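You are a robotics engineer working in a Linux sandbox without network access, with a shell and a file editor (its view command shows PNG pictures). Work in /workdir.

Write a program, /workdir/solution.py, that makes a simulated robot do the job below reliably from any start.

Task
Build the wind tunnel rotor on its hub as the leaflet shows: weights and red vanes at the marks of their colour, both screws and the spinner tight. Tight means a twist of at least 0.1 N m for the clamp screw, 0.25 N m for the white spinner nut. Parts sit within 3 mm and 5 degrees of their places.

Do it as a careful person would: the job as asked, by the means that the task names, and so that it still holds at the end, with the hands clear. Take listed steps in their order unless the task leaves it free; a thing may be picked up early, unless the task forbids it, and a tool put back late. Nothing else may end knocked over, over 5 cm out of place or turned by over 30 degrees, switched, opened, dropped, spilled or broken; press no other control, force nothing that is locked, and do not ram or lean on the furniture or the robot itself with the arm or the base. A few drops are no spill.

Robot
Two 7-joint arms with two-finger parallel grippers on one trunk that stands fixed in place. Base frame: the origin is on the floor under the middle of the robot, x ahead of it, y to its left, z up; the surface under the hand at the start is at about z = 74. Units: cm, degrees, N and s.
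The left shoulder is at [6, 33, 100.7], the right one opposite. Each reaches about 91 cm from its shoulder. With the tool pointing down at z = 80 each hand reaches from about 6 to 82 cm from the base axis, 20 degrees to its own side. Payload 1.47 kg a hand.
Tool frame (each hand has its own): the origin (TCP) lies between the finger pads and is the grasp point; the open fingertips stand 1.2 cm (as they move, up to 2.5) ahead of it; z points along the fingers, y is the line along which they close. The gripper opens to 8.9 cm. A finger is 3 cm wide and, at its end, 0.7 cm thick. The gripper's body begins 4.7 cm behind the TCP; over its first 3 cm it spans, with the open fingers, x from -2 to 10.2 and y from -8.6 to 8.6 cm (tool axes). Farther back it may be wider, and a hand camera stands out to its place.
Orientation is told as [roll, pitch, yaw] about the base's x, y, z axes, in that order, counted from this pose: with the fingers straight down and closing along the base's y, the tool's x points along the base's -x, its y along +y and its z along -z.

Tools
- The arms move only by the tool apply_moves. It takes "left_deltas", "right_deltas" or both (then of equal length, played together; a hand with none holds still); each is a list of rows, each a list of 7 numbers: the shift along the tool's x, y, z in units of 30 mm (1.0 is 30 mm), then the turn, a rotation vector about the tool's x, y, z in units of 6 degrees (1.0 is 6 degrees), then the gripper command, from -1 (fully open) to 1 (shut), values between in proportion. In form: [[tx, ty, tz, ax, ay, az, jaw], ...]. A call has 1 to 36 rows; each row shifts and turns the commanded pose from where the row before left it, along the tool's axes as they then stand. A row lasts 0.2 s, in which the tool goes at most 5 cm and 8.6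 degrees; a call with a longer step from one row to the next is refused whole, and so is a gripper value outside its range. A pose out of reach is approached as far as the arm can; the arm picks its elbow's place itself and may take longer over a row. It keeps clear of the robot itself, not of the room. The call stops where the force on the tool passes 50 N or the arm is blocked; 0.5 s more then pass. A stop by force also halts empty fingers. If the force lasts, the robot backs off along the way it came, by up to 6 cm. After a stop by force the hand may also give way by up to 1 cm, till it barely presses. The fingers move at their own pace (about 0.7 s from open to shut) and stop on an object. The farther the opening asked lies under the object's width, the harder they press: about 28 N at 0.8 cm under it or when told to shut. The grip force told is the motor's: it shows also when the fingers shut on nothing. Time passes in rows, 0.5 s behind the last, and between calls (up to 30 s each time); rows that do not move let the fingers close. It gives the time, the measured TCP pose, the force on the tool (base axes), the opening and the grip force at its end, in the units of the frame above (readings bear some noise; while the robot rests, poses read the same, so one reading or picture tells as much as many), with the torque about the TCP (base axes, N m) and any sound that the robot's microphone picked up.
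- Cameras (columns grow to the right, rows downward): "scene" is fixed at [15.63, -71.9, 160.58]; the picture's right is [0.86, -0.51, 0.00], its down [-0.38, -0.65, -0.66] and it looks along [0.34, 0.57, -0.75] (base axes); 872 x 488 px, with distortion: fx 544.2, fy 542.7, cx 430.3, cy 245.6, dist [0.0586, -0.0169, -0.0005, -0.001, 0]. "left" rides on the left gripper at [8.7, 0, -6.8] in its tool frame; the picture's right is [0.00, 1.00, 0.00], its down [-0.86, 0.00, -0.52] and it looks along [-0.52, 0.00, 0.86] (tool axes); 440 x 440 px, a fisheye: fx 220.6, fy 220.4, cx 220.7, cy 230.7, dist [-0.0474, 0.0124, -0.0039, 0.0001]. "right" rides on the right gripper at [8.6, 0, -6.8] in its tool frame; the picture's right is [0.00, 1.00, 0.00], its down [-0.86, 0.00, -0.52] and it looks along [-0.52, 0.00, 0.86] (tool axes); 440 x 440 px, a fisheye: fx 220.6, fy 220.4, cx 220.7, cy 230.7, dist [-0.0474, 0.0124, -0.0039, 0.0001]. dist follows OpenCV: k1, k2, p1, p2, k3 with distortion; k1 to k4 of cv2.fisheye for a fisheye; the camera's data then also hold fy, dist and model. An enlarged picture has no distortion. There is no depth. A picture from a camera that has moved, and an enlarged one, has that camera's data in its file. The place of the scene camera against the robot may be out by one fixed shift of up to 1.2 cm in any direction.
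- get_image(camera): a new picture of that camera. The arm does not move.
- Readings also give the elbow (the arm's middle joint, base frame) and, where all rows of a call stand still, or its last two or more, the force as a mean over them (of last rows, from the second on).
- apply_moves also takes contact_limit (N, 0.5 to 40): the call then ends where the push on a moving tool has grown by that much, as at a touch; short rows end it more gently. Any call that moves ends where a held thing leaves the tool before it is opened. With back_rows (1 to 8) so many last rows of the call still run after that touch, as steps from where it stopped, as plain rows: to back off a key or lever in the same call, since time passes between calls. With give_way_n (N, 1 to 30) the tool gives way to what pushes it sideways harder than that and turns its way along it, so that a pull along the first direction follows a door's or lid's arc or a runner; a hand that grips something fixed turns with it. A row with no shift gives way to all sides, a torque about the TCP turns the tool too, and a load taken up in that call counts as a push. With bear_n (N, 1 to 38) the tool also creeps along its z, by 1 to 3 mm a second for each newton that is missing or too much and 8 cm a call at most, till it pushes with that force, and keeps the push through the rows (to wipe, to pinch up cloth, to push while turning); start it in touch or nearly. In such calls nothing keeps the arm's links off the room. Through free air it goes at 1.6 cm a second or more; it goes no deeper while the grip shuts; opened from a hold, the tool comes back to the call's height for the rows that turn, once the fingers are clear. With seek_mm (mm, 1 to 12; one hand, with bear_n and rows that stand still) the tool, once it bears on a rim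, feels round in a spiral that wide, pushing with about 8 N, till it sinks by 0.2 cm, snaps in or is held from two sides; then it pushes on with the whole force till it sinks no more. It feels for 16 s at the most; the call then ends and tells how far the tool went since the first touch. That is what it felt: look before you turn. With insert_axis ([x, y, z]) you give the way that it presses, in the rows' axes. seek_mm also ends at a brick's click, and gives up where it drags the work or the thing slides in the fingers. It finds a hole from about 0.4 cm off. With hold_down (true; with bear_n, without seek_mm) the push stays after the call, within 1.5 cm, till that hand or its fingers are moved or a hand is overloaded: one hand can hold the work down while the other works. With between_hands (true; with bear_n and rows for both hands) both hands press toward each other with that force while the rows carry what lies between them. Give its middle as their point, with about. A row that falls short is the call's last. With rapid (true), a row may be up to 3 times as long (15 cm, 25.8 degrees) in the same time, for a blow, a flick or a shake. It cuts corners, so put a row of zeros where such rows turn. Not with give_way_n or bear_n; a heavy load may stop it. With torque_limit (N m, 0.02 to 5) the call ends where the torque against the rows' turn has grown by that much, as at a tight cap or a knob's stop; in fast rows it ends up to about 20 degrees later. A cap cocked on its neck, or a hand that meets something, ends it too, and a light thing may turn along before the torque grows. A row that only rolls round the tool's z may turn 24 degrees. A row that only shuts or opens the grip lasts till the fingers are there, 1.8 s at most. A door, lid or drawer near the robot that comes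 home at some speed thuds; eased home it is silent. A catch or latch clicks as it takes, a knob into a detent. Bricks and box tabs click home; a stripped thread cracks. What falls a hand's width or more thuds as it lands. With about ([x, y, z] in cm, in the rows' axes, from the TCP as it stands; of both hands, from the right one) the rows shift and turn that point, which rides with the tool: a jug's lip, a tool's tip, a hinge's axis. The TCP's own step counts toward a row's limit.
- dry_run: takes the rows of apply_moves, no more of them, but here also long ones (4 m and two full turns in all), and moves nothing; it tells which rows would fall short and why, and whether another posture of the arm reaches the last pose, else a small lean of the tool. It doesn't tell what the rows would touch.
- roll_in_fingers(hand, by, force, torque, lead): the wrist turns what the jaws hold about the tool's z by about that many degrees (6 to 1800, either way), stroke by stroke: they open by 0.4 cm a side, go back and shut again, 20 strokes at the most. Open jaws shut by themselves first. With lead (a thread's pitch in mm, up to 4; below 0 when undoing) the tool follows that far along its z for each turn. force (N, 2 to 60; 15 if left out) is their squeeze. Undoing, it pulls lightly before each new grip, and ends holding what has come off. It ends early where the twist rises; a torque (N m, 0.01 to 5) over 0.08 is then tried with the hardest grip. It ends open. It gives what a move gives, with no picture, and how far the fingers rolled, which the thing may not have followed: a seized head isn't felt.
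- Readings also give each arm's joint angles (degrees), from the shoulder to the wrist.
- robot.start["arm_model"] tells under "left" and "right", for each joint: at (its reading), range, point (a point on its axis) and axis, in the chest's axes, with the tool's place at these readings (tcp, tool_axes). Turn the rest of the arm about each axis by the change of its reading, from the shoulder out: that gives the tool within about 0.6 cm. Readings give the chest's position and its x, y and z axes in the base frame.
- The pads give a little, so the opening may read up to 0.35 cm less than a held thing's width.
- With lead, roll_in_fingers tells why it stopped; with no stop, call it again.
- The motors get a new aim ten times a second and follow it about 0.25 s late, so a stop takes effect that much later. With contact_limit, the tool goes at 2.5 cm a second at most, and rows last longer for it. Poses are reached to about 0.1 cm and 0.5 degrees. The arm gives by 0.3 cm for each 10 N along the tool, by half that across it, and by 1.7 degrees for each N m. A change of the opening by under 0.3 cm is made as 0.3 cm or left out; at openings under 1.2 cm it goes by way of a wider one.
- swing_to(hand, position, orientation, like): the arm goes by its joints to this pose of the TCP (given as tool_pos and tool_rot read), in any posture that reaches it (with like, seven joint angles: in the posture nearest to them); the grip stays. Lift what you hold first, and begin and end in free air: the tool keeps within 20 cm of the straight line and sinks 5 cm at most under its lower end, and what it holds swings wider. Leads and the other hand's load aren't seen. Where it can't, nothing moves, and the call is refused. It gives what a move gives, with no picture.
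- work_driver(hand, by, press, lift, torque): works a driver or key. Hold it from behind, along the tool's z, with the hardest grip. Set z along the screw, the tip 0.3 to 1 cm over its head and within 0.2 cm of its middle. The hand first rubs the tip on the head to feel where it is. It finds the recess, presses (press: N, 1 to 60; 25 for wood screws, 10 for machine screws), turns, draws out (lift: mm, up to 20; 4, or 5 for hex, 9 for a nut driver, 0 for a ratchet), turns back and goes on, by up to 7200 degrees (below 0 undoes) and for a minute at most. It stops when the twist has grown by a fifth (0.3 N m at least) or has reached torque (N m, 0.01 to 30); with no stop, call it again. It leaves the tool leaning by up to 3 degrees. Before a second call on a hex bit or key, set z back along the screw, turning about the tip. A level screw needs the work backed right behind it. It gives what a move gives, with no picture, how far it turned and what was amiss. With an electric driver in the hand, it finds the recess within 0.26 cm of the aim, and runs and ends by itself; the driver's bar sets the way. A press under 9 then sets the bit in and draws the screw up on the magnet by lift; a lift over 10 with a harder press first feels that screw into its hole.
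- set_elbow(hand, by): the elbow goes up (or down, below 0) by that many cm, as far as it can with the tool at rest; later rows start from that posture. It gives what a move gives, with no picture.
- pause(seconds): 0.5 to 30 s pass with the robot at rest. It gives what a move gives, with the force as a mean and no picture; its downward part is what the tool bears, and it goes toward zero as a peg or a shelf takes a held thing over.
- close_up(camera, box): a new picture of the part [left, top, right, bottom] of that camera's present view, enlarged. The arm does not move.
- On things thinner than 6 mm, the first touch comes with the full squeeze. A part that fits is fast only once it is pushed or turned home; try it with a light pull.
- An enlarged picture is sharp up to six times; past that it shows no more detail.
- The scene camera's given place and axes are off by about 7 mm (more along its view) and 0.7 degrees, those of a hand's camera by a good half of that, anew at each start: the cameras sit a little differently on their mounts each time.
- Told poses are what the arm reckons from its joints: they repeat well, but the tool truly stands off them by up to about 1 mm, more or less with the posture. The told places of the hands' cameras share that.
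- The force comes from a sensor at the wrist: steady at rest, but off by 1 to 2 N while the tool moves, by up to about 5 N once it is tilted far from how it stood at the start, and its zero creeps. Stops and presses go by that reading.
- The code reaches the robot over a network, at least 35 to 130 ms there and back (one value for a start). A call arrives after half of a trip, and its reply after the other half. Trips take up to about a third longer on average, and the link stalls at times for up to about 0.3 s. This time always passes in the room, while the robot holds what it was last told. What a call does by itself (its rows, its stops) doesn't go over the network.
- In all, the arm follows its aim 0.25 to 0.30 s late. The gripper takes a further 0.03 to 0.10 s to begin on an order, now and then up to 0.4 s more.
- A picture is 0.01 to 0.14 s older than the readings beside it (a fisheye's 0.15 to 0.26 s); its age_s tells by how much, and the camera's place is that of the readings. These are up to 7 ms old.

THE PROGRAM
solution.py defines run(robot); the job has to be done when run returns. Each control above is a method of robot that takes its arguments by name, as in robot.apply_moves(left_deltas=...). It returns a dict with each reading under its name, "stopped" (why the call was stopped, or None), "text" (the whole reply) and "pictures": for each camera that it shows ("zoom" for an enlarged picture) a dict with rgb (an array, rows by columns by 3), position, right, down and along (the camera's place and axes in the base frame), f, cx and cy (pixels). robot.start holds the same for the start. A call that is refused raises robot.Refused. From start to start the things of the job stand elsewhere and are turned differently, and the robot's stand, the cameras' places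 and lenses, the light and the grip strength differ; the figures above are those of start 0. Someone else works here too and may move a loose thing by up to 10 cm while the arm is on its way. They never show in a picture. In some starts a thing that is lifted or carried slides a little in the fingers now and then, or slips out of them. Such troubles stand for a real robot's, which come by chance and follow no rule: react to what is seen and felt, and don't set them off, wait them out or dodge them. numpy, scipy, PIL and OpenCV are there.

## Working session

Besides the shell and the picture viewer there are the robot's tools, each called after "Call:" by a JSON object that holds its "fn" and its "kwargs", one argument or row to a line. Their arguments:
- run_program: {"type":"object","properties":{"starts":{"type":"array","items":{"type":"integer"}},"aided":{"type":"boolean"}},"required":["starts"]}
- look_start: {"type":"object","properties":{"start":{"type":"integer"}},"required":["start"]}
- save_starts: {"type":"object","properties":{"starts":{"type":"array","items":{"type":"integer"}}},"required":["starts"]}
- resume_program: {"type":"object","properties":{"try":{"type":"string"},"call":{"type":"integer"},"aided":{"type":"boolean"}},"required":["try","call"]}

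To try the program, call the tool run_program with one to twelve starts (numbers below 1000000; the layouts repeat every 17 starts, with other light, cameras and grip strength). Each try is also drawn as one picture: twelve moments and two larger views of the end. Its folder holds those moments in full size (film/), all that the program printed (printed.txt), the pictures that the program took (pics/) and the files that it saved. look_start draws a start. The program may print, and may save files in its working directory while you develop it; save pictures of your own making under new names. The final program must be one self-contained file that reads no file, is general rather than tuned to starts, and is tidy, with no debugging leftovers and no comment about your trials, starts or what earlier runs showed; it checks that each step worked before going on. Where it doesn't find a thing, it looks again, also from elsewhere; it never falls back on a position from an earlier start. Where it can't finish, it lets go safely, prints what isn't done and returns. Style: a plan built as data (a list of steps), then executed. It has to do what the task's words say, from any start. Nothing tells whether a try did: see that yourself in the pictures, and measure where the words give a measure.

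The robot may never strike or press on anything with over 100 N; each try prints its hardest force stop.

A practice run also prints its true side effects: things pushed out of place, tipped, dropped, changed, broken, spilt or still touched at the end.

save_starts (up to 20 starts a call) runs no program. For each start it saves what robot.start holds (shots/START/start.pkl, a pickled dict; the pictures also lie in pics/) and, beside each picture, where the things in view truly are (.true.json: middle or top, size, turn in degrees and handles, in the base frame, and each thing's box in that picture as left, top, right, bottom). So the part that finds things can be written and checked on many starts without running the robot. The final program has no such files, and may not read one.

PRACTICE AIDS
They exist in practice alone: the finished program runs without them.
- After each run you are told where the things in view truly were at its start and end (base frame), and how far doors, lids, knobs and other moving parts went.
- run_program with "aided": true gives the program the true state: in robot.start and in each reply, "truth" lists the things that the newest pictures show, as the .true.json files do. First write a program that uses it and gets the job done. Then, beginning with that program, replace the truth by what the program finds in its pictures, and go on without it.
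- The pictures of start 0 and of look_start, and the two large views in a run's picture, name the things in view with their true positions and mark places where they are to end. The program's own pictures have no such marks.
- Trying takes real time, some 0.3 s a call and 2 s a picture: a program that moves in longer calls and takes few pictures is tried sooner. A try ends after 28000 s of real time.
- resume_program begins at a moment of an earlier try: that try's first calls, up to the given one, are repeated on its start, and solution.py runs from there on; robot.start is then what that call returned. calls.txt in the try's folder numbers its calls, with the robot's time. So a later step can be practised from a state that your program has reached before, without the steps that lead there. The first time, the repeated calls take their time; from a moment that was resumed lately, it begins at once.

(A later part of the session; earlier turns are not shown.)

Call:
{"fn": "run_program", "kwargs": {
  "starts": [128,129,130,131,132,133,134,135,136,137,138,139]
}}

```text
start 128: the program ran to its end; ended at 1763 s after 727 calls; force stops 0; side effects: none; picture: runs/046_start128/film.png
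truly, at the start (base frame, cm): brass balance weight middle [38.3, 26.3, 75.4], turned -175.0 degrees; brass balance weight middle [43.3, 10.6, 76.0], turned -76.0 degrees; blue balance weight middle [42.3, 14.7, 76.0], turned -76.0 degrees; blue balance weight middle [30.7, 6.4, 75.4], turned 83.0 degrees; steel dowel pin middle [31.5, 17.3, 76.2], turned -55.0 degrees; steel dowel pin middle [46.4, 15.7, 76.8], turned -76.0 degrees; black rotor vane middle [38.5, -25.3, 75.1], turned -19.0 degrees; black rotor vane middle [62.6, -39.3, 76.6], turned -80.0 degrees; red gauge vane middle [41.9, -43.0, 76.6], turned -80.0 degrees; black rotor vane middle [54.3, -40.7, 76.6], turned -80.0 degrees; black rotor vane middle [61.3, -22.5, 74.9], turned 128.0 degrees; black rotor vane middle [46.1, -42.2, 76.6], turned -80.0 degrees; red gauge vane middle [58.5, -40.0, 76.6], turned -80.0 degrees; black rotor vane middle [37.8, -43.7, 76.6], turned -80.0 degrees; rotor clamp disc middle [61.6, 7.4, 75.0], turned -81.0 degrees; yellow power ring middle [53.4, 28.4, 74.9], turned -108.0 degrees
truly, at the end (base frame, cm): brass balance weight middle [52.2, -13.6, 80.4], turned 50.0 degrees; brass balance weight middle [47.1, -14.2, 80.4], turned -76.0 degrees; blue balance weight middle [51.6, -8.6, 80.4], turned -76.0 degrees; blue balance weight middle [46.6, -9.1, 80.4], turned -48.0 degrees; steel dowel pin middle [45.8, -11.8, 81.2], turned 156.0 degrees; steel dowel pin middle [53.0, -10.9, 81.2], turned -106.0 degrees; black rotor vane middle [44.0, -1.6, 80.5], turned 119.0 degrees; black rotor vane middle [54.8, -21.1, 80.5], turned -61.0 degrees; red gauge vane middle [39.7, -16.7, 80.6], turned -151.0 degrees; black rotor vane middle [46.3, -22.0, 80.5],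 turned -107.0 degrees; black rotor vane middle [52.5, -0.7, 80.5], turned 74.0 degrees; black rotor vane middle [38.7, -8.3, 80.5], turned 164.0 degrees; red gauge vane middle [59.1, -6.0, 80.5], turned 29.0 degrees; black rotor vane middle [60.1, -14.4, 80.5], turned -16.0 degrees; rotor clamp disc middle [49.4, -11.3, 83.0], turned -84.0 degrees; yellow power ring middle [49.4, -11.3, 85.0], turned -28.0 degrees
fit yellow ring 1: the yellow ring is not where it was
The rotor is built.

start 129: the program ran to its end; ended at 1901 s after 786 calls; force stops 0; side effects: none; picture: runs/046_start129/film.png
truly, at the start (base frame, cm): brass balance weight middle [39.7, 32.4, 75.4], turned -137.0 degrees; brass balance weight middle [37.9, 12.2, 76.0], turned -97.0 degrees; blue balance weight middle [33.6, 21.7, 74.7], turned -108.0 degrees; blue balance weight middle [33.7, 12.1, 75.4], turned -80.0 degrees; steel dowel pin middle [42.1, 39.0, 76.2], turned -151.0 degrees; steel dowel pin middle [42.6, 15.9, 76.8], turned -97.0 degrees; black rotor vane middle [45.6, -38.6, 76.6], turned -95.0 degrees; black rotor vane middle [64.7, -48.0, 75.1], turned -128.0 degrees; red gauge vane middle [37.2, -37.9, 76.6], turned -95.0 degrees; black rotor vane middle [49.8, -39.0, 76.6], turned -95.0 degrees; black rotor vane middle [58.7, -30.1, 75.1], turned 167.0 degrees; black rotor vane middle [41.4, -38.2, 76.6], turned -95.0 degrees; red gauge vane middle [54.0, -39.4, 76.6], turned -95.0 degrees; black rotor vane middle [33.1, -37.5, 76.6], turned -95.0 degrees; rotor clamp disc middle [61.4, 12.5, 75.0], turned 35.0 degrees; yellow power ring middle [46.5, 27.7, 74.9], turned 1.0 degrees
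truly, at the end (base frame, cm): brass balance weight middle [52.4, -14.9, 80.4], turned 73.0 degrees; brass balance weight middle [47.3, -14.5, 80.4], turned 2.0 degrees; blue balance weight middle [47.7, -9.4, 80.4], turned -174.0 degrees; blue balance weight middle [52.8, -9.8, 80.4], turned 119.0 degrees; steel dowel pin middle [46.5, -11.8, 81.2], turned 151.0 degrees; steel dowel pin middle [53.7, -12.4, 81.2], turned 3.0 degrees; black rotor vane middle [46.8, -1.5, 80.6], turned 107.0 degrees; black rotor vane middle [59.9, -17.2, 80.5], turned -27.0 degrees; red gauge vane middle [39.5, -15.4, 80.6], turned -163.0 degrees; black rotor vane middle [45.0, -22.0, 80.5], turned -118.0 degrees; black rotor vane middle [55.2, -2.3, 80.6], turned 62.0 degrees; black rotor vane middle [40.2, -7.0, 80.5], turned 153.0 degrees; red gauge vane middle [60.7, -8.7, 80.5], turned 18.0 degrees; black rotor vane middle [53.4, -22.7, 80.5], turned -72.0 degrees; rotor clamp disc middle [50.0, -12.1, 83.0], turned -94.0 degrees; yellow power ring middle [50.1, -12.2, 85.0], turned -42.0 degrees
fit dowel pin 1: the dowel pin slipped out of the right hand
The rotor is built.

start 130: the program ran to its end; ended at 1812 s after 738 calls; force stops 0; side effects: none; picture: runs/046_start130/film.png
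truly, at the start (base frame, cm): brass balance weight middle [30.1, 22.7, 75.4], turned 53.0 degrees; brass balance weight middle [35.1, 22.8, 76.0], turned -96.0 degrees; blue balance weight middle [35.5, 26.9, 76.0], turned -96.0 degrees; blue balance weight middle [35.4, 12.1, 75.4], turned -84.0 degrees; steel dowel pin middle [48.6, 43.1, 76.2], turned -174.0 degrees; steel dowel pin middle [39.7, 26.5, 76.8], turned -96.0 degrees; black rotor vane middle [39.8, -33.0, 76.6], turned -98.0 degrees; black rotor vane middle [52.3, -34.7, 76.6], turned -98.0 degrees; red gauge vane middle [31.5, -31.9, 76.6], turned -98.0 degrees; black rotor vane middle [44.0, -33.6, 76.6], turned -98.0 degrees; black rotor vane middle [67.7, -18.9, 75.1], turned 51.0 degrees; black rotor vane middle [35.7, -32.5, 76.6], turned -98.0 degrees; red gauge vane middle [49.2, -21.7, 75.1], turned -155.0 degrees; black rotor vane middle [27.3, -31.3, 76.6], turned -98.0 degrees; rotor clamp disc middle [71.8, 31.5, 75.0], turned -176.0 degrees; yellow power ring middle [51.8, 13.8, 74.9], turned -39.0 degrees
truly, at the end (base frame, cm): brass balance weight middle [49.2, -8.7, 80.4], turned 25.0 degrees; brass balance weight middle [44.1, -8.2, 80.4], turned -14.0 degrees; blue balance weight middle [44.7, -3.2, 80.4], turned -119.0 degrees; blue balance weight middle [49.7, -3.6, 80.4], turned 26.0 degrees; steel dowel pin middle [43.4, -5.6, 81.2], turned 122.0 degrees; steel dowel pin middle [50.5, -6.3, 81.2], turned -147.0 degrees; black rotor vane middle [43.7, 4.7, 80.5], turned 107.0 degrees; black rotor vane middle [50.2, -16.6, 80.5], turned -73.0 degrees; red gauge vane middle [36.3, -9.1, 80.5], turned -164.0 degrees; black rotor vane middle [41.8, -15.8, 80.5], turned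 -117.0 degrees; black rotor vane middle [52.1, 3.9, 80.5], turned 62.0 degrees; black rotor vane middle [37.1, -0.7, 80.5], turned 152.0 degrees; red gauge vane middle [57.6, -2.8, 80.5], turned 16.0 degrees; black rotor vane middle [56.7, -11.1, 80.5], turned -28.0 degrees; rotor clamp disc middle [46.9, -5.9, 83.0], turned -96.0 degrees; yellow power ring middle [46.9, -5.9, 85.0], turned -70.0 degrees
fit dowel pin 2: the dowel pin is not where it was
The rotor is built.

start 131: the program ran to its end; ended at 1976 s after 787 calls; force stops 0; side effects: none; picture: runs/046_start131/film.png
truly, at the start (base frame, cm): brass balance weight middle [59.5, 21.7, 75.4], turned 122.0 degrees; brass balance weight middle [46.4, -8.3, 75.4], turned 15.0 degrees; blue balance weight middle [40.7, 11.9, 75.4], turned -152.0 degrees; blue balance weight middle [40.4, -0.8, 75.4], turned -53.0 degrees; steel dowel pin middle [58.8, 1.1, 76.2], turned -43.0 degrees; steel dowel pin middle [52.0, 9.3, 76.8], turned 172.0 degrees; black rotor vane middle [42.6, -55.8, 76.6], turned -93.0 degrees; black rotor vane middle [55.2, -56.5, 76.6], turned -93.0 degrees; red gauge vane middle [34.2, -55.4, 76.6], turned -93.0 degrees; black rotor vane middle [35.1, -37.0, 75.1], turned 142.0 degrees; black rotor vane middle [65.3, -63.0, 75.1], turned -108.0 degrees; black rotor vane middle [38.4, -55.6, 76.6], turned -93.0 degrees; red gauge vane middle [51.0, -56.3, 76.6], turned -93.0 degrees; black rotor vane middle [30.0, -55.1, 76.6], turned -93.0 degrees; rotor clamp disc middle [69.4, -12.3, 75.0], turned 1.0 degrees; yellow power ring middle [39.6, -16.5, 74.9], turned -175.0 degrees
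truly, at the end (base frame, cm): blue balance weight middle [50.1, -24.8, 80.4], turned 74.0 degrees; blue balance weight middle [55.1, -25.9, 80.4], turned 149.0 degrees; steel dowel pin middle [55.6, -28.6, 81.2], turned -180.0 degrees; steel dowel pin middle [48.5, -27.1, 81.2], turned 130.0 degrees; black rotor vane middle [49.9, -16.9, 80.5], turned 101.0 degrees; black rotor vane middle [45.8, -37.0, 80.5], turned -124.0 degrees; red gauge vane middle [41.1, -29.8, 80.5], turned -170.0 degrees; black rotor vane middle [58.3, -18.7, 80.6], turned 56.0 degrees; black rotor vane middle [61.2, -34.1, 80.5], turned -34.0 degrees; black rotor vane middle [42.8, -21.6, 80.6], turned 146.0 degrees; red gauge vane middle [63.0, -25.8, 80.5], turned 11.0 degrees; black rotor vane middle [54.1, -38.8, 80.5], turned -79.0 degrees; rotor clamp disc middle [52.0, -27.9, 83.0], turned 79.0 degrees; yellow power ring middle [52.1, -27.9, 85.0], turned 63.0 degrees; green radio ring middle [52.1, -27.8, 86.5], turned 15.0 degrees; clamp screw middle [51.3, -31.4, 82.1], turned -154.0 degrees
The rotor is built.

start 132: the program ran to its end; ended at 1954 s after 831 calls; force stops 0; side effects: none; picture: runs/046_start132/film.png
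truly, at the start (base frame, cm): brass balance weight middle [40.1, 37.3, 75.4], turned -8.0 degrees; brass balance weight middle [39.0, 15.9, 76.0], turned -79.0 degrees; blue balance weight middle [33.0, 22.2, 75.4], turned 111.0 degrees; blue balance weight middle [34.6, 4.8, 75.4], turned -165.0 degrees; steel dowel pin middle [31.8, 28.0, 76.2], turned 165.0 degrees; steel dowel pin middle [42.3, 20.8, 76.8], turned -79.0 degrees; black rotor vane middle [59.2, -35.8, 76.6], turned -80.0 degrees; black rotor vane middle [71.6, -33.5, 76.6], turned -80.0 degrees; red gauge vane middle [50.9, -37.3, 76.6], turned -80.0 degrees; black rotor vane middle [63.3, -35.0, 76.6], turned -80.0 degrees; black rotor vane middle [89.7, -30.2, 75.1], turned 16.0 degrees; black rotor vane middle [55.0, -36.5, 76.6], turned -80.0 degrees; red gauge vane middle [75.0, -17.9, 75.1], turned -72.0 degrees; black rotor vane middle [49.6, -24.1, 75.1], turned -32.0 degrees; rotor clamp disc middle [63.2, 14.1, 75.0], turned 77.0 degrees; yellow power ring middle [51.7, 31.8, 74.9], turned -10.0 degrees
truly, at the end (base frame, cm): brass balance weight middle [59.4, -11.1, 80.4], turned -57.0 degrees; brass balance weight middle [54.4, -12.0, 80.4], turned -70.0 degrees; blue balance weight middle [53.5, -6.9, 80.4], turned 92.0 degrees; blue balance weight middle [58.5, -6.0, 80.4], turned -29.0 degrees; steel dowel pin middle [52.9, -9.7, 81.2], turned 121.0 degrees; steel dowel pin middle [60.0, -8.4, 81.2], turned 141.0 degrees; black rotor vane middle [50.4, 0.3, 80.5], turned 123.0 degrees; black rotor vane middle [62.4, -18.3, 80.5], turned -57.0 degrees; red gauge vane middle [47.1, -15.0, 80.6], turned -147.0 degrees; black rotor vane middle [54.1, -19.9, 80.5], turned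 -102.0 degrees; black rotor vane middle [67.3, -11.3, 80.5], turned -12.0 degrees; black rotor vane middle [45.6, -6.7, 80.5], turned 168.0 degrees; red gauge vane middle [65.8, -3.0, 80.5], turned 33.0 degrees; black rotor vane middle [58.7, 1.8, 80.6], turned 78.0 degrees; rotor clamp disc middle [56.4, -9.0, 83.0], turned -80.0 degrees; yellow power ring middle [56.5, -9.1, 85.0], turned 67.0 degrees
fit brass weight 2: the brass weight slipped out of the left hand
fit black vane 1: the clamp disc is not where it was
The rotor is built.

start 133: the program ran to its end; ended at 2000 s after 770 calls; force stops 0; side effects: none; picture: runs/046_start133/film.png
truly, at the start (base frame, cm): brass balance weight middle [41.5, 24.3, 75.4], turned 15.0 degrees; brass balance weight middle [39.0, 1.0, 75.4], turned 40.0 degrees; blue balance weight middle [40.1, 19.8, 75.4], turned 17.0 degrees; blue balance weight middle [40.2, -3.6, 75.4], turned -86.0 degrees; steel dowel pin middle [48.3, 21.2, 76.2], turned 144.0 degrees; steel dowel pin middle [46.6, 14.0, 76.8], turned -105.0 degrees; black rotor vane middle [37.2, -45.7, 76.6], turned -107.0 degrees; black rotor vane middle [64.5, -29.7, 75.1], turned 93.0 degrees; red gauge vane middle [29.1, -43.2, 76.6], turned -107.0 degrees; black rotor vane middle [41.2, -46.9, 76.6], turned -107.0 degrees; black rotor vane middle [71.1, -50.7, 75.1], turned -58.0 degrees; black rotor vane middle [33.1, -44.4, 76.6], turned -107.0 degrees; red gauge vane middle [45.2, -48.1, 76.6], turned -107.0 degrees; black rotor vane middle [40.5, -28.3, 75.1], turned -27.0 degrees; rotor clamp disc middle [66.7, 19.6, 75.0], turned -69.0 degrees; yellow power ring middle [60.8, 1.1, 74.9], turned -80.0 degrees
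truly, at the end (base frame, cm): brass balance weight middle [50.4, -22.3, 80.4], turned -142.0 degrees; brass balance weight middle [45.5, -21.0, 80.4], turned 32.0 degrees; blue balance weight middle [46.8, -16.1, 80.4], turned -27.0 degrees; blue balance weight middle [51.7, -17.4, 80.4], turned 20.0 degrees; steel dowel pin middle [45.1, -18.3, 81.2], turned -11.0 degrees; steel dowel pin middle [52.1, -20.1, 81.2], turned -9.0 degrees; black rotor vane middle [41.9, -28.0, 80.5], turned -127.0 degrees; black rotor vane middle [47.1, -8.2, 80.6], turned 98.0 degrees; red gauge vane middle [37.6, -20.7, 80.5], turned -172.0 degrees; black rotor vane middle [50.1, -30.2, 80.5], turned -82.0 degrees; black rotor vane middle [57.5, -25.9, 80.5], turned -37.0 degrees; black rotor vane middle [39.8, -12.5, 80.5], turned 143.0 degrees; red gauge vane middle [59.6, -17.7, 80.6], turned 8.0 degrees; black rotor vane middle [55.3, -10.3, 80.6], turned 53.0 degrees; rotor clamp disc middle [48.6, -19.2, 83.0], turned -105.0 degrees; yellow power ring middle [48.6, -19.2, 85.0], turned -103.0 degrees
The rotor is built.

start 134: the program ran to its end; ended at 1753 s after 708 calls; force stops 0; side effects: none; picture: runs/046_start134/film.png
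truly, at the start (base frame, cm): brass balance weight middle [39.4, 29.5, 75.4], turned 163.0 degrees; brass balance weight middle [45.0, 3.8, 75.4], turned 99.0 degrees; blue balance weight middle [40.6, 18.7, 76.0], turned -74.0 degrees; blue balance weight middle [42.9, 10.6, 76.0], turned -74.0 degrees; steel dowel pin middle [40.7, 33.2, 76.2], turned -12.0 degrees; steel dowel pin middle [44.6, 19.8, 76.8], turned -74.0 degrees; black rotor vane middle [49.1, -24.0, 75.1], turned 99.0 degrees; black rotor vane middle [70.0, -36.3, 76.6], turned -81.0 degrees; red gauge vane middle [49.3, -39.7, 76.6], turned -81.0 degrees; black rotor vane middle [71.2, -14.6, 75.1], turned 21.0 degrees; black rotor vane middle [76.8, -25.3, 75.1], turned 98.0 degrees; black rotor vane middle [53.4, -39.0, 76.6], turned -81.0 degrees; red gauge vane middle [65.9, -37.0, 76.6], turned -81.0 degrees; black rotor vane middle [45.2, -40.4, 76.6], turned -81.0 degrees; rotor clamp disc middle [59.6, 16.9, 75.0], turned 89.0 degrees; yellow power ring middle [49.5, 32.2, 74.9], turned -68.0 degrees
truly, at the end (base frame, cm): brass balance weight middle [59.9, -10.2, 80.4], turned -153.0 degrees; brass balance weight middle [54.8, -10.8, 80.4], turned 115.0 degrees; blue balance weight middle [54.2, -5.8, 80.4], turned 164.0 degrees; blue balance weight middle [59.2, -5.2, 80.4], turned 44.0 degrees; steel dowel pin middle [53.4, -8.4, 81.2], turned -59.0 degrees; steel dowel pin middle [60.6, -7.6, 81.2], turned 149.0 degrees; black rotor vane middle [51.6, 1.7, 80.5], turned 119.0 degrees; black rotor vane middle [62.4, -17.7, 80.5], turned -61.0 degrees; red gauge vane middle [47.3, -13.4, 80.5], turned -151.0 degrees; black rotor vane middle [60.0, 2.7, 80.5], turned 74.0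 degrees; black rotor vane middle [46.3, -5.0, 80.5], turned 164.0 degrees; black rotor vane middle [54.0, -18.7, 80.5], turned -106.0 degrees; red gauge vane middle [66.8, -2.6, 80.6], turned 29.0 degrees; black rotor vane middle [67.7, -11.0, 80.5], turned -16.0 degrees; rotor clamp disc middle [57.0, -8.0, 83.0], turned 96.0 degrees; yellow power ring middle [57.1, -8.0, 85.0], turned 144.0 degrees
The rotor is built.

start 135: the program ran to its end; ended at 2116 s after 825 calls; force stops 0; side effects: none; picture: runs/046_start135/film.png
truly, at the start (base frame, cm): brass balance weight middle [29.9, 32.9, 75.4], turned 117.0 degrees; brass balance weight middle [30.9, 22.5, 75.4], turned 152.0 degrees; blue balance weight middle [29.9, 27.3, 75.4], turned -134.0 degrees; blue balance weight middle [37.4, 8.4, 75.4], turned -46.0 degrees; steel dowel pin middle [40.5, 31.6, 76.8], turned -90.0 degrees; steel dowel pin middle [40.5, 27.4, 76.8], turned -90.0 degrees; black rotor vane middle [50.0, -30.1, 76.6], turned -84.0 degrees; black rotor vane middle [69.7, -31.2, 75.2], turned 2.0 degrees; red gauge vane middle [41.7, -31.1, 76.6], turned -84.0 degrees; black rotor vane middle [54.2, -29.6, 76.6], turned -84.0 degrees; black rotor vane middle [67.9, -12.3, 75.1], turned 16.0 degrees; black rotor vane middle [39.8, -12.9, 75.1], turned 164.0 degrees; red gauge vane middle [58.4, -29.2, 76.6], turned -84.0 degrees; black rotor vane middle [42.2, -19.1, 75.1], turned -16.0 degrees; rotor clamp disc middle [57.8, 19.7, 75.0], turned 139.0 degrees; yellow power ring middle [41.9, 48.1, 74.9], turned -148.0 degrees
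truly, at the end (base frame, cm): brass balance weight middle [53.3, -4.3, 80.4], turned 85.0 degrees; brass balance weight middle [48.2, -4.6, 80.4], turned -14.0 degrees; blue balance weight middle [48.0, 0.5, 80.4], turned 89.0 degrees; blue balance weight middle [53.1, 0.7, 80.4], turned 73.0 degrees; steel dowel pin middle [47.0, -2.1, 81.2], turned -21.0 degrees; steel dowel pin middle [54.2, -1.7, 81.2], turned 116.0 degrees; black rotor vane middle [40.1, 1.7, 80.5], turned 161.0 degrees; black rotor vane middle [55.5, -11.9, 80.5], turned -64.0 degrees; red gauge vane middle [40.7, -6.8, 80.6], turned -154.0 degrees; black rotor vane middle [47.0, -12.4, 80.5], turned -109.0 degrees; black rotor vane middle [54.3, 8.6, 80.5], turned 71.0 degrees; black rotor vane middle [61.1, -5.6, 80.5], turned -19.0 degrees; red gauge vane middle [60.7, 2.9, 80.6], turned 25.0 degrees; black rotor vane middle [45.8, 8.1, 80.5], turned 116.0 degrees; rotor clamp disc middle [50.6, -1.9, 83.0], turned 93.0 degrees; yellow power ring middle [50.6, -2.0, 85.0], turned 145.0 degrees
start the spinner on its thread: the spinner is not where it was
The rotor is built.

start 136: the program ran to its end; ended at 1905 s after 767 calls; force stops 0; side effects: none; picture: runs/046_start136/film.png
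truly, at the start (base frame, cm): brass balance weight middle [32.3, 41.5, 75.4], turned -33.0 degrees; brass balance weight middle [36.3, 12.9, 76.0], turned -51.0 degrees; blue balance weight middle [37.5, 31.7, 75.4], turned 97.0 degrees; blue balance weight middle [38.9, 9.6, 76.0], turned -51.0 degrees; steel dowel pin middle [49.7, 24.7, 76.2], turned -67.0 degrees; steel dowel pin middle [36.9, 18.8, 76.8], turned -51.0 degrees; black rotor vane middle [58.2, -33.3, 76.6], turned -76.0 degrees; black rotor vane middle [70.4, -30.3, 76.6], turned -76.0 degrees; red gauge vane middle [43.5, -16.6, 75.1], turned 77.0 degrees; black rotor vane middle [62.2, -32.3, 76.6], turned -76.0 degrees; black rotor vane middle [74.5, -29.3, 76.6], turned -76.0 degrees; black rotor vane middle [54.1, -34.3, 76.6], turned -76.0 degrees; red gauge vane middle [67.1, -3.5, 75.1], turned 136.0 degrees; black rotor vane middle [45.5, -27.4, 75.1], turned 14.0 degrees; rotor clamp disc middle [61.4, 15.4, 75.0], turned 8.0 degrees; yellow power ring middle [47.4, 31.1, 74.9], turned 30.0 degrees
truly, at the end (base frame, cm): brass balance weight middle [57.5, -8.0, 80.4], turned -158.0 degrees; brass balance weight middle [52.6, -9.3, 80.4], turned -38.0 degrees; blue balance weight middle [51.4, -4.3, 80.4], turned 66.0 degrees; blue balance weight middle [56.3, -3.2, 80.4], turned -39.0 degrees; steel dowel pin middle [57.9, -5.3, 81.2], turned 13.0 degrees; steel dowel pin middle [51.0, -7.1, 81.2], turned -83.0 degrees; black rotor vane middle [47.9, 2.7, 80.5], turned 127.0 degrees; black rotor vane middle [61.1, -15.1, 80.5], turned -54.0 degrees; red gauge vane middle [45.6, -12.9, 80.6], turned -143.0 degrees; black rotor vane middle [52.8, -17.2, 80.5], turned -98.0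 degrees; black rotor vane middle [65.4, -7.8, 80.5], turned -8.0 degrees; black rotor vane middle [43.5, -4.6, 80.5], turned 172.0 degrees; red gauge vane middle [63.3, 0.4, 80.6], turned 37.0 degrees; black rotor vane middle [56.1, 4.7, 80.5], turned 81.0 degrees; rotor clamp disc middle [54.5, -6.2, 83.0], turned 104.0 degrees; yellow power ring middle [54.4, -6.3, 85.0], turned -9.0 degrees
fit green ring 1: the green ring slipped out of the left hand
The rotor is built.

start 137: the program ran to its end; ended at 1999 s after 799 calls; force stops 0; side effects: none; picture: runs/046_start137/film.png
truly, at the start (base frame, cm): brass balance weight middle [33.4, 19.1, 76.0], turned -76.0 degrees; brass balance weight middle [30.1, 8.5, 75.4], turned 18.0 degrees; blue balance weight middle [34.4, 15.0, 76.0], turned -76.0 degrees; blue balance weight middle [38.8, -0.3, 75.4], turned -139.0 degrees; steel dowel pin middle [37.4, 20.1, 76.8], turned -76.0 degrees; steel dowel pin middle [38.5, 16.0, 76.8], turned -76.0 degrees; black rotor vane middle [53.8, -33.7, 75.1], turned -172.0 degrees; black rotor vane middle [70.9, -40.3, 76.6], turned -77.0 degrees; red gauge vane middle [50.4, -45.1, 76.6], turned -77.0 degrees; black rotor vane middle [62.7, -42.2, 76.6], turned -77.0 degrees; black rotor vane middle [77.4, -12.5, 75.1], turned 79.0 degrees; black rotor vane middle [54.5, -44.1, 76.6], turned -77.0 degrees; red gauge vane middle [68.4, -24.8, 75.1], turned 54.0 degrees; black rotor vane middle [48.8, -26.7, 75.2], turned 27.0 degrees; rotor clamp disc middle [56.1, 18.3, 75.0], turned 110.0 degrees; yellow power ring middle [42.9, 36.3, 74.9], turned 131.0 degrees
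truly, at the end (base frame, cm): brass balance weight middle [59.4, -17.4, 80.4], turned 95.0 degrees; brass balance weight middle [54.5, -18.6, 80.4], turned 114.0 degrees; blue balance weight middle [53.3, -13.7, 80.4], turned 95.0 degrees; blue balance weight middle [58.3, -12.5, 80.4], turned -116.0 degrees; steel dowel pin middle [52.9, -16.4, 81.2], turned -100.0 degrees; steel dowel pin middle [59.9, -14.7, 81.2], turned -101.0 degrees; black rotor vane middle [49.9, -6.6, 80.6], turned 126.0 degrees; black rotor vane middle [62.8, -24.6, 80.5], turned -54.0 degrees; red gauge vane middle [47.4, -22.1, 80.5], turned -144.0 degrees; black rotor vane middle [54.6, -26.5, 80.5], turned -99.0 degrees; black rotor vane middle [58.1, -4.6, 80.6], turned 81.0 degrees; black rotor vane middle [45.4, -13.8, 80.5], turned 171.0 degrees; red gauge vane middle [65.4, -9.1, 80.5], turned 36.0 degrees; black rotor vane middle [67.3, -17.3, 80.5], turned -9.0 degrees; rotor clamp disc middle [56.4, -15.5, 83.0], turned 103.0 degrees; yellow power ring middle [56.3, -15.5, 85.0], turned -26.0 degrees
The rotor is built.

start 138: the program ran to its end; ended at 1930 s after 777 calls; force stops 0; side effects: none; picture: runs/046_start138/film.png
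truly, at the start (base frame, cm): brass balance weight middle [46.3, 46.2, 75.4], turned -178.0 degrees; brass balance weight middle [35.4, 28.1, 75.4], turned 158.0 degrees; blue balance weight middle [31.8, 39.3, 75.4], turned -44.0 degrees; blue balance weight middle [53.6, 19.0, 75.4], turned 30.0 degrees; steel dowel pin middle [41.2, 47.4, 76.2], turned 42.0 degrees; steel dowel pin middle [42.0, 36.4, 76.8], turned -82.0 degrees; black rotor vane middle [62.0, -20.5, 76.6], turned -81.0 degrees; black rotor vane middle [74.4, -18.6, 76.6], turned -81.0 degrees; red gauge vane middle [53.7, -21.7, 76.6], turned -81.0 degrees; black rotor vane middle [50.8, -7.0, 75.1], turned 142.0 degrees; black rotor vane middle [76.2, -2.1, 75.1], turned 26.0 degrees; black rotor vane middle [57.8, -21.1, 76.6], turned -81.0 degrees; red gauge vane middle [70.3, -19.2, 76.6], turned -81.0 degrees; black rotor vane middle [49.5, -22.4, 76.6], turned -81.0 degrees; rotor clamp disc middle [66.3, 24.7, 75.0], turned -64.0 degrees; yellow power ring middle [64.5, 45.4, 74.9], turned -71.0 degrees
truly, at the end (base frame, cm): brass balance weight middle [59.7, 4.4, 80.4], turned -88.0 degrees; brass balance weight middle [54.7, 3.8, 80.4], turned -108.0 degrees; blue balance weight middle [54.0, 8.8, 80.4], turned 160.0 degrees; blue balance weight middle [59.0, 9.5, 80.4], turned 136.0 degrees; steel dowel pin middle [53.3, 6.1, 81.2], turned 118.0 degrees; steel dowel pin middle [60.4, 7.1, 81.2], turned 15.0 degrees; black rotor vane middle [54.1, -4.1, 80.5], turned -104.0 degrees; black rotor vane middle [62.5, -2.9, 80.6], turned -59.0 degrees; red gauge vane middle [47.3, 1.0, 80.5], turned -150.0 degrees; black rotor vane middle [59.5, 17.4, 80.6], turned 76.0 degrees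; black rotor vane middle [51.2, 16.1, 80.6], turned 121.0 degrees; black rotor vane middle [46.1, 9.4, 80.5], turned 166.0 degrees; red gauge vane middle [66.4, 12.3, 80.6], turned 31.0 degrees; black rotor vane middle [67.6, 3.9, 80.5], turned -14.0 degrees; rotor clamp disc middle [56.9, 6.6, 83.0], turned -82.0 degrees; yellow power ring middle [56.9, 6.6, 85.0], turned 5.0 degrees
fit clamp disc 1: the clamp disc is not where it was
The rotor is built.

start 139: the program ran to its end; ended at 1957 s after 812 calls; force stops 0; side effects: none; picture: runs/046_start139/film.png
truly, at the start (base frame, cm): brass balance weight middle [27.9, 15.4, 75.4], turned -176.0 degrees; brass balance weight middle [31.5, 1.4, 75.4], turned -83.0 degrees; blue balance weight middle [32.6, 14.8, 76.0], turned -81.0 degrees; blue balance weight middle [36.9, -3.2, 75.4], turned 45.0 degrees; steel dowel pin middle [40.8, 24.7, 76.2], turned -157.0 degrees; steel dowel pin middle [36.8, 15.5, 76.8], turned -81.0 degrees; black rotor vane middle [52.2, -40.5, 76.6], turned -80.0 degrees; black rotor vane middle [65.4, -13.2, 75.1], turned 53.0 degrees; red gauge vane middle [38.5, -20.6, 75.1], turned 50.0 degrees; black rotor vane middle [56.3, -39.7, 76.6], turned -80.0 degrees; black rotor vane middle [68.7, -37.6, 76.6], turned -80.0 degrees; black rotor vane middle [48.0, -41.2, 76.6], turned -80.0 degrees; red gauge vane middle [60.5, -39.0, 76.6], turned -80.0 degrees; black rotor vane middle [38.1, -45.4, 74.8], turned -69.0 degrees; rotor clamp disc middle [54.4, 5.8, 75.0], turned 19.0 degrees; yellow power ring middle [47.6, 35.2, 74.9], turned -4.0 degrees
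truly, at the end (base frame, cm): brass balance weight middle [53.8, -18.0, 80.4], turned -25.0 degrees; brass balance weight middle [48.7, -18.7, 80.4], turned -49.0 degrees; blue balance weight middle [48.1, -13.7, 80.4], turned -104.0 degrees; blue balance weight middle [53.1, -13.0, 80.4], turned 74.0 degrees; steel dowel pin middle [47.4, -16.3, 81.2], turned 171.0 degrees; steel dowel pin middle [54.5, -15.3, 81.3], turned 137.0 degrees; black rotor vane middle [45.3, -6.3, 80.5], turned 121.0 degrees; black rotor vane middle [53.7, -5.1, 80.5], turned 76.0 degrees; red gauge vane middle [60.5, -10.2, 80.6], turned 31.0 degrees; black rotor vane middle [48.2, -26.6, 80.5], turned -104.0 degrees; black rotor vane middle [56.6, -25.4, 80.5], turned -59.0 degrees; black rotor vane middle [40.2, -13.0, 80.5], turned 165.0 degrees; red gauge vane middle [41.4, -21.5, 80.5], turned -149.0 degrees; black rotor vane middle [61.7, -18.6, 80.5], turned -15.0 degrees; rotor clamp disc middle [51.0, -15.8, 83.0], turned 98.0 degrees; yellow power ring middle [50.9, -15.9, 85.0], turned -64.0 degrees
The rotor is built.
```

```bash
cd /workdir && ls runs/046_start128 runs/046_start128/film && cat an.py | head -60
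```

```text
runs/046_start128:
calls.txt
film
film.png
pics
printed.txt
solution.py

runs/046_start128/film:
00_0s.png
01_58s.png
02_107s.png
03_175s.png
04_247s.png
05_410s.png
06_574s.png
07_835s.png
08_979s.png
09_1205s.png
10_1425s.png
11_1763s.png
# anomalies of runs
import sys,re,glob
exec(open('/workdir/dev.py').read())
for d in sorted(glob.glob(f'/workdir/runs/{sys.argv[1]}*'),key=lambda d:int(d.split('start')[1])):
    if not __import__("os").path.exists(d+"/log.txt"): continue
    run=d.split('/')[-1]; out=[]; step=''; ins=0; seeks=0; lows=[]
    try: S=states(run); w=workplace(run,min(k for k in S if k!='start'))
    except Exception as e: w=None
    worst=(99,); low=(999,)
    for l in open(d+'/log.txt'):
        m=re.match(r'\[(\d+) \d+s r\d+ (p\d+)\] (.*)',l)
        if m:
            n,p,s=m.groups(); s=re.sub(' +',' ',s.replace('np.float64','')); a=s.split(); tag=f'{n}/{p} '
            if a[0]=='STEP': step=s[5:]; ins=0
            if a[0]=='insert': ins+=1; seeks+=ins==2
            if a[0] in('TROUBLE','load2','no') or a[0]=='insert' and ins>2 or a[0] in('sight','handover','aim','examined','calibrated') and re.match(r'0\.[0-4]',a[-1]) or a[0] in('pressed','driven') and abs(float(a[-1])+.07)>.12 or a[0]=='height' and 'pin' not in s and abs(float(a[-1])+.07)>.12 or a[0]=='examined' and s.count('[')<2: out.append(tag+s[:130])
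        m=re.match(r'   #(\d+) \w+ (\w) .* q\[(.*?)\] (.*)',l)
        if m:
            r=m.group(4)
            if re.search('leant|passed its limit|blocked|fell short|out of reach|heard: (?!click)',r): out.append('#'+m.group(1)+' '+('seek ' if 'seek_mm' in l else '')+(re.search(r'heard[^|]*',r).group(0) if 'heard' in r else r[:110]))
            if w:
                arm=w.arms[m.group(2)=='r']; q=np.array(eval(m.group(3)),float); P=arm.chain.forward(q)[1]
                L=carried(arm.chain.forearm(q),FOREARM.skin)
                worst=min(worst,min([(round(t.distance(L,8),1),t.kind.name,m.group(1)) for t in w.things if t.kind in(DRIVER,LEAFLET)],default=(99,))); low=min(low,(round(P[3][2]),m.group(1)))
        if 'refused' in l: out.append(l.strip()[:150])
    print('==',run,'last:',step,'| seeks',seeks,'links',worst,'elbow',low); print('\n'.join('  '+o for o in out[:int(sys.argv[2]) if len(sys.argv)>2 else 14])) if out else None
```

View /workdir/runs/046_start128/film.png

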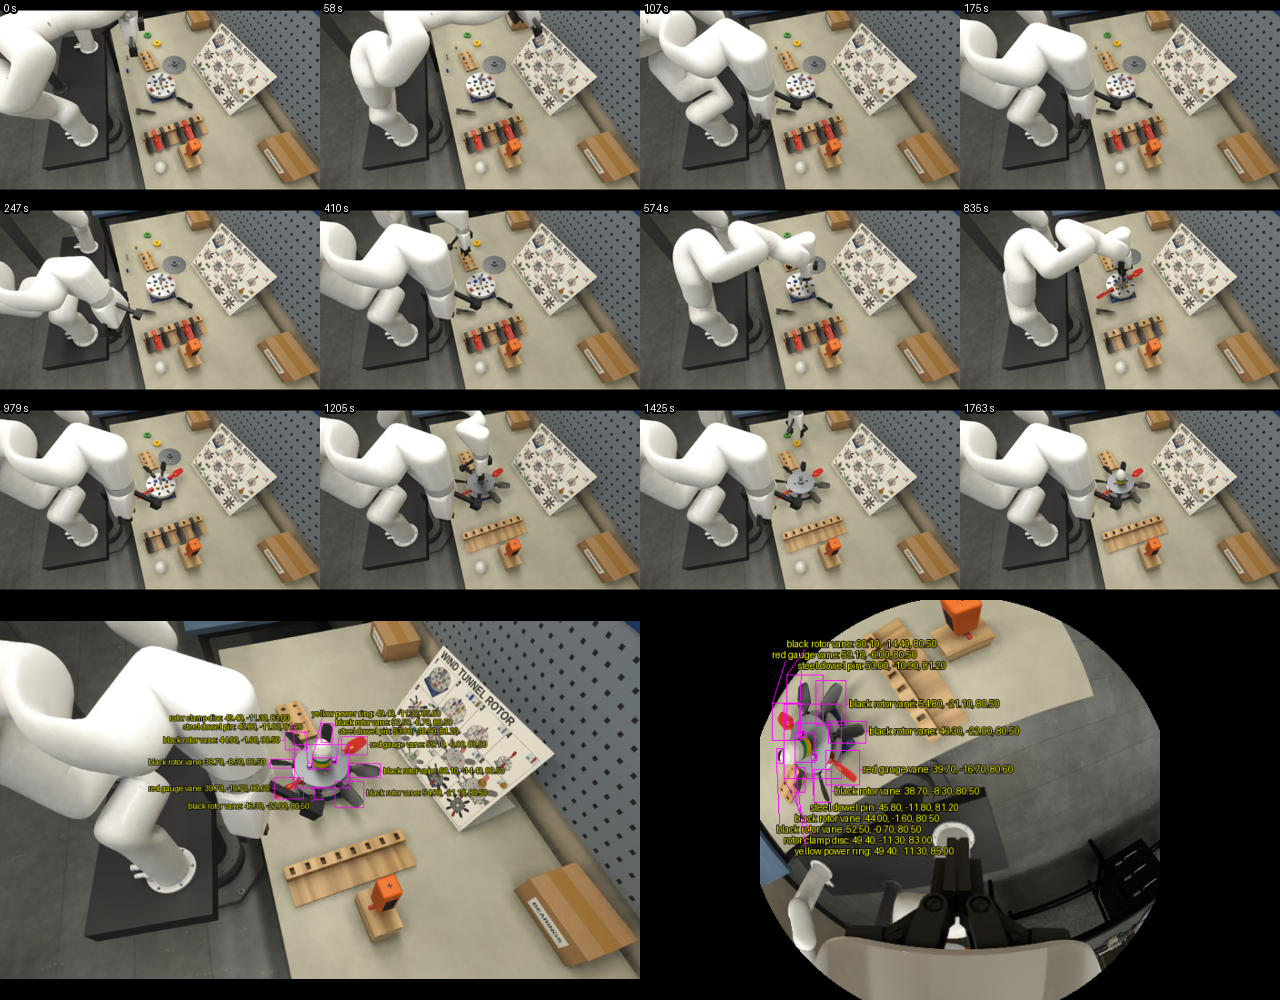

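```bash
cd /workdir && ls runs/046_start128/pics | tail -8 && grep -n -E "work_driver|roll_in|torque_limit" runs/046_start128/calls.txt | cut -c1-300 && tail -5 runs/046_start128/calls.txt | cut -c1-300 && cat src/70_job.py
```

```text
751_zoom.json
751_zoom.png
762_zoom.json
762_zoom.png
764_zoom.json
764_zoom.png
770_zoom.json
770_zoom.png
613:613 1351.7 s work_driver
625:625 1391.9 s work_driver
720:720 1675.7 s roll_in_fingers
721:721 1742.8 s roll_in_fingers
723 1752.7 s apply_moves
724 1753.5 s apply_moves
725 1756.5 s apply_moves
726 1758.1 s apply_moves
727 1763.4 s apply_moves


# ----------------------------------------------------------------- the job

SCREW_SET, BIT_HOME = 1.22, 1.83        # above the hub: a loose screw's foot, the bit's tip in a tight one
SPINNER_SET, SPINNER_HOME = 7.5, 6.6    # the spinner's foot on the end of its thread, and when it is tight
SCREW_TWIST, SPINNER_TWIST = 0.3, 0.4   # N m
# How the fingertips are put on top of a part to feel its height and to press it home.
TOUCHES = {kind: from_above(top, opening, 0, (0,) if kind.round else SQUARE, (0, -20, 20)) for kind, top, opening in (
    (BLUE_WEIGHT, 2.8, 0), (BRASS_WEIGHT, 2.8, 0), (DOWEL, 4.4, 0), (RED_VANE, 1.38, 0), (BLACK_VANE, 1.38, 0),
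    (CLAMP, 2.1, 2.4), (YELLOW, 1.8, 3.0), (GREEN, 1.3, 3.0), (NUT, 5.6, 0))}


def is_home(height):
    """Whether a part is in its seat, by how far above its due height its top is felt."""
    return -0.5 < height < 0.2


def is_in(thing, seat):
    """Whether a part is so far in its seat that it needs pressing at the most."""
    off, play = (thing.where - seat)[:3, 3], {DOWEL: 1.3, CLAMP_SCREW: 0.7}.get(thing.kind, 0.25)
    return norm(off[:2]) < 0.25 and abs(off[2]) < play and tilt_of(thing.where) < 5


class Job(Handler):
    """The steps of the build."""

    def part_at(self, kind, seat):
        return next((t for t in self.things if t.fitted and t.kind is kind and gap(t.where, seat)[0] < 1.5), None)

    def as_reckoned(self, arm, where):
        """A pose at the hub, as this arm has to be told it."""
        return arm.hub @ inv(self.hub) @ where

    def next_part(self, kind, seat):
        """The loose thing of this kind that is nearest to the seat. Looks for one if none is known."""
        for searching in (False, True):
            if searching:
                self.take_stock()
            for thing in sorted(self.loose(kind), key=lambda t: (t.shut_in, norm(t.middle - seat[:3, 3]))):
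                thing = thing if thing.sure else self.make_sure(thing, seat)
                if thing:
                    return thing
        thing = self.pick_out(kind, self.survey)
        if not thing:
            raise Trouble(f"no {kind.name} is to be seen")
        self.things.append(thing)
        return thing

    def clear_the_way(self, vane, seat):
        """Moves aside the parts that this vane's blade would shut in."""
        blade = Thing(vane.kind, seat)
        for thing in self.neighbours(blade, 15):
            if thing is not vane and not self.is_handy(thing, blade) \
                    and (thing in self.neighbours(blade, 8) or self.is_handy(thing)):
                self.put_aside(thing)

    def bring(self, kind, seat):
        """Gets a thing of this kind into a hand that can fit it. Returns the stance to fit it in."""
        for _ in range(4):
            thing = self.next_part(kind, seat)
            if kind in VANES:
                self.clear_the_way(thing, seat)
            route = self.route(thing, seat)
            if route:
                return self.carry(thing, route)
            if kind is DRIVER or not (self.put_aside(thing, seat)
                                      or any(map(self.put_aside, self.neighbours(thing, 8)))):
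                thing.shut_in, thing.sure = True, False
        raise Trouble(f"there is no way to bring the {kind.name} to its place")

    def height_of(self, arm, thing, seat, press):
        """Feels how far a part stands above its seat, after pressing it down if that is asked."""
        stance = next(filter(None, (self.stance(a, thing, seat, grip) for grip in sorted(
            TOUCHES[thing.kind], key=lambda g: g.cost) for a in (arm, self.other(arm)))), None)
        if not stance:
            raise Trouble(f"the top of the {thing.kind.name} is out of reach")
        arm, goal = stance.arm, self.as_reckoned(stance.arm, stance.where) @ stance.grip.tool
        arm.opening = stance.grip.width
        self.travel(arm, moved(goal, 2.5 * EZ), 0.15)
        height = arm.sink(goal[2, 3])
        trace("height", thing.kind.name, height)
        for _ in range(2 if press else 0):
            if height > (0.04 if thing.kind is DOWEL else 0.12):
                arm.push(goal[2, 3] - 0.12, 42)
                height = arm.sink(goal[2, 3])
                trace("pressed", height)
        self.let_go(arm)
        return height

    def fit_part(self, kind, seat):
        thing, arm = self.next_part(kind, seat), self.arms[1]
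        if not is_in(thing, seat):
            _, arm, _, where = self.bring(kind, seat)
            thing = arm.load
            self.insert(arm, self.as_reckoned(arm, where))
            self.let_go(arm)
        thing.where = seat.copy()
        if kind is not CLAMP_SCREW:
            height = self.height_of(arm, thing, seat, True)
            if not is_home(height):
                thing.where, thing.sure = moved(seat, height * EZ), height > 0
                raise Trouble(f"the top of the {kind.name} is {height:.1f} cm off its height")
        thing.fitted = True

    def aim_driver(self, arm, screw, head):
        """Sets the bit over a screw's head. A touch on the disc beside it tells how far the bit stands out."""
        across = (head @ arm.grip.tool)[:3, 1] * (1, 1, 0)
        outward = math.copysign(1, across @ (head - arm.hub)[:3, 3]) * unit(across)
        beside = moved(head, 1.6 * outward + (POST_HEIGHT + DISC_THICKNESS + arm.hub[2, 3] - head[2, 3]) * EZ)
        self.hover(arm, moved(beside, 3.5 * EZ))
        arm.move(moved(beside, 2 * EZ) @ arm.grip.tool)
        longer = arm.feel(moved(beside, -1.5 * EZ) @ arm.grip.tool, 3, 0.3) - 1.5
        trace("bit", longer)
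        if longer < -1.3:
            raise Trouble("the bit does not reach the disc")
        arm.grip = replace(arm.grip, tool=shift(z=longer) @ arm.grip.tool)
        arm.move(moved(head, 1.6 * outward + 0.7 * EZ) @ arm.grip.tool, 1.0)
        view = arm.close_up([head[:3, 3], arm.load.where[:3, 3]], 2.0)
        tip, _ = fit([view], [([BIT_TIP], "any")], view.tool @ inv(arm.grip.tool), (0.2, 0.2, 0, 0, 0, 0), 0.25, 0.4)
        where, share = fit([view], [(SCREW[1:], "any")], moved(head, -(SHANK + HEAD) * EZ), (0.1, 0.1, 0, 0, 0, 0), 0.2)
        trace("aim", (tip - view.tool @ inv(arm.grip.tool))[:2, 3], (where - head)[:2, 3], share)
        note([view], DRIVER, tip)
        note([view], CLAMP_SCREW, where)
        if share < (0.2 if screw.sure else 0.6):
            screw.fitted = screw.sure = False
            raise Trouble("the screw is not to be made out in its hole")
        arm.grip = replace(arm.grip, tool=inv(tip) @ view.tool)
        arm.move(pose(put(where, (0, 0, SHANK + HEAD + 0.7)), head[:3, :3]) @ arm.grip.tool, 1.0, 0.06)

    def tighten_screw(self, kind, seat):
        screw, head = self.part_at(kind, seat), seat @ shift(z=SHANK + HEAD)
        stance = next((self.stance(arm, arm.load, head, arm.grip) for arm in self.arms if arm.load), None)
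        if not stance:
            self.free_hands()
            stance = self.bring(DRIVER, head)
        arm = stance.arm
        self.aim_driver(arm, screw, self.as_reckoned(arm, stance.where))
        for _ in range(3):
            report = arm.call("work_driver", by=3600, press=10, lift=4, torque=SCREW_TWIST)
            height = arm.load.where[2, 3] - arm.hub[2, 3] - BIT_HOME
            trace("driven", height)
            screw.tight = "twist" in report and abs(height) < 0.3
            if screw.tight or arm.reading["stopped"]:
                break
        self.lift(arm)
        if not screw.tight:
            screw.fitted, screw.sure = height > -0.4, False
            raise Trouble(f"the screw is not tight; the bit ended {height:.1f} cm above its depth")

    def start_spinner(self, kind, seat):
        """Gives the spinner its first half turn under a light push, and tries it with a light pull."""
        _, arm, grip, where = self.bring(kind, seat)
        where = min((where @ like for like in ROUND), key=lambda start: sum(
            arm.posture(start @ grip.tool @ turn(z=angle)) is None for angle in range(0, 181, 30)))
        self.insert(arm, self.as_reckoned(arm, where))
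        arm.follow([arm.aim] * 3 + line(arm.aim, arm.aim @ turn(z=170)), bear_n=4)
        arm.aim = arm.pose
        if not arm.is_held():
            raise Trouble("the spinner has not caught its thread")
        spinner = arm.load
        self.let_go(arm)
        spinner.where, spinner.fitted = seat.copy(), True

    def roll(self, arm, spinner):
        """Turns the spinner down its thread. Tells whether it has come tight."""
        report = arm.call("roll_in_fingers", by=1800, lead=1.5, torque=SPINNER_TWIST)
        arm.opening = arm.width
        if arm.width < 5:
            spinner.fitted = spinner.sure = False
            raise Trouble("the spinner is not on its thread")
        return "torque asked for" in report

    def tighten_spinner(self, kind, seat):
        spinner = self.part_at(kind, seat)
        stances = self.stances(spinner, spinner.where, GRIPS[kind][0])
        if not stances:
            raise Trouble("the spinner is out of reach")
        _, arm, grip, where = stances[0]
        goal = self.as_reckoned(arm, moved(where, -0.2 * EZ)) @ grip.tool
        arm.opening = grip.width + grip.play
        self.travel(arm, goal @ shift(z=-HOVER), 0.1)
        tight = arm.feel(goal, step=0.5) < 0.35 and any(self.roll(arm, spinner) for _ in range(6))
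        self.let_go(arm)
        height = self.height_of(arm, spinner, moved(seat, (SPINNER_HOME - SPINNER_SET) * EZ), False)
        spinner.tight = tight and is_home(height)
        if not spinner.tight:
            raise Trouble(f"the spinner is not tight; its top is {height:.1f} cm off its height")

    def is_fitted(self, kind, seat):
        return bool(self.part_at(kind, seat))

    def is_tight(self, kind, seat):
        return self.is_fitted(kind, seat) and self.part_at(kind, seat).tight

    def put_back(self, kind, seat):
        self.free_hands()

    def is_back(self, kind, seat):
        return not any(arm.load for arm in self.arms)


Step = namedtuple("Step", "name action check kind seat")


def make_plan(hub, blue_holes):
    """The steps in the leaflet's order, with their seats in the base frame."""
    def fitting(kind, seats):
        return [Step(f"fit {kind.name} {i + 1}", Job.fit_part, Job.is_fitted, kind, hub @ seat)
                for i, seat in enumerate(seats)]
    holes = [pose(ring - 1.6 * EZ) for ring in HUB_RINGS]
    screws = [pose(post + SCREW_SET * EZ) for post in POSTS]
    return [
        *fitting(BLUE_WEIGHT, [holes[k] for k in range(4) if k in blue_holes]),
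        *fitting(BRASS_WEIGHT, [holes[k] for k in range(4) if k not in blue_holes]),
        *fitting(DOWEL, [pose(hole - 1.6 * EZ) for hole in PIN_HOLES]),
        *fitting(RED_VANE, SOCKETS[::4]),
        *fitting(BLACK_VANE, SOCKETS[1:4] + SOCKETS[5:]),
        *fitting(CLAMP, [turn(z=67.5) @ shift(z=POST_HEIGHT)]),
        *fitting(CLAMP_SCREW, screws),
        *(Step(f"tighten screw {i + 1}", Job.tighten_screw, Job.is_tight, CLAMP_SCREW, hub @ seat)
          for i, seat in enumerate(screws)),
        Step("put the driver back", Job.put_back, Job.is_back, DRIVER, None),
        *fitting(YELLOW, [shift(z=3.5)]),
        *fitting(GREEN, [shift(z=5.3)]),
        Step("start the spinner on its thread", Job.start_spinner, Job.is_fitted, NUT, hub @ shift(z=SPINNER_SET)),
        Step("tighten the spinner", Job.tighten_spinner, Job.is_tight, NUT, hub @ shift(z=SPINNER_SET)),
    ]


def attempt(robot, name, action, *arguments):
    """Runs an action and tells whether it went through."""
    try:
        action(*arguments)
    except (Trouble, robot.Refused) as trouble:
        print(f"{name}: {trouble}")
        trace("TROUBLE", name, trouble)
        return False
    return True


def execute(robot, job, plan):
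    """Works at the first step that is not done till all are done, or till one has failed too often."""
    tries = Counter()
    while True:
        step = next((s for s in plan if not s.check(job, s.kind, s.seat)), None)
        if not step or tries[step.name] >= 10:
            return
        job.setbacks = tries[step.name]
        tries[step.name] += 1
        if tries[step.name] % 4 == 0:
            attempt(robot, "look over the bench again", job.take_stock)
        trace("STEP", step.name)
        if attempt(robot, step.name, step.action, job, step.kind, step.seat):
            job.failures.clear()
        elif not any(attempt(robot, "free the hands", way) for way in [job.free_hands] * 3 + [job.give_up_loads] * 2):
            return


def run(robot):
    job = Job(robot)
    job.unfold()
    if not any(attempt(robot, "look over the bench", job.take_stock) for _ in range(3)):
        print("Not done: the whole build, as the hub was not found.")
        return
    plan = make_plan(job.hub, job.blue_holes)
    execute(robot, job, plan)
    for arm in job.arms:
        attempt(robot, "clear the hands", job.park, arm)
    left = [step.name for step in plan if not step.check(job, step.kind, step.seat)]
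    print("Not done: " + ", ".join(left) if left else "The rotor is built.")
```

```bash
cd /workdir && cat > endv.py <<'E'
# end views of a run: the hub region of the last film frame, enlarged
import sys,glob,cv2,numpy as np
tiles=[]
for d in sorted(glob.glob(f'runs/{sys.argv[1]}_*'),key=lambda d:int(d.split('start')[1])):
    f=sorted(glob.glob(d+'/film/*.png'))[-1]; im=cv2.imread(f)
    hsv=cv2.cvtColor(im,cv2.COLOR_BGR2HSV)
    m=((hsv[...,0]>45)&(hsv[...,0]<80)&(hsv[...,1]>110)&(hsv[...,2]>40)).astype(np.uint8)
    y_=((hsv[...,0]>20)&(hsv[...,0]<35)&(hsv[...,1]>170)&(hsv[...,2]>70)).astype(np.uint8)
    s=cv2.GaussianBlur(m.astype(np.float32),(0,0),5)*cv2.GaussianBlur(y_.astype(np.float32),(0,0),5)
    y,x=np.unravel_index(s.argmax(),s.shape)
    t=cv2.getRectSubPix(im,(170,150),(float(x),float(y)))
    t=cv2.resize(t,None,fx=2.3,fy=2.3,interpolation=cv2.INTER_CUBIC)
    cv2.putText(t,d.split('start')[1],(5,20),0,.7,(0,255,255),2); tiles.append(t)
while len(tiles)%4: tiles.append(tiles[0]*0)
cv2.imwrite('v/a.png',np.vstack([np.hstack(tiles[i:i+4]) for i in range(0,len(tiles),4)]))
E
python3 endv.py 046; for d in runs/046_*; do echo $d $(grep -c work_driver $d/calls.txt) $(grep -c roll_in $d/calls.txt); done
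```

```text
runs/046_start128 2 2
runs/046_start129 2 3
runs/046_start130 2 3
runs/046_start131 2 2
runs/046_start132 2 3
runs/046_start133 2 3
runs/046_start134 2 2
runs/046_start135 2 3
runs/046_start136 2 3
runs/046_start137 2 2
runs/046_start138 2 3
runs/046_start139 2 2
```

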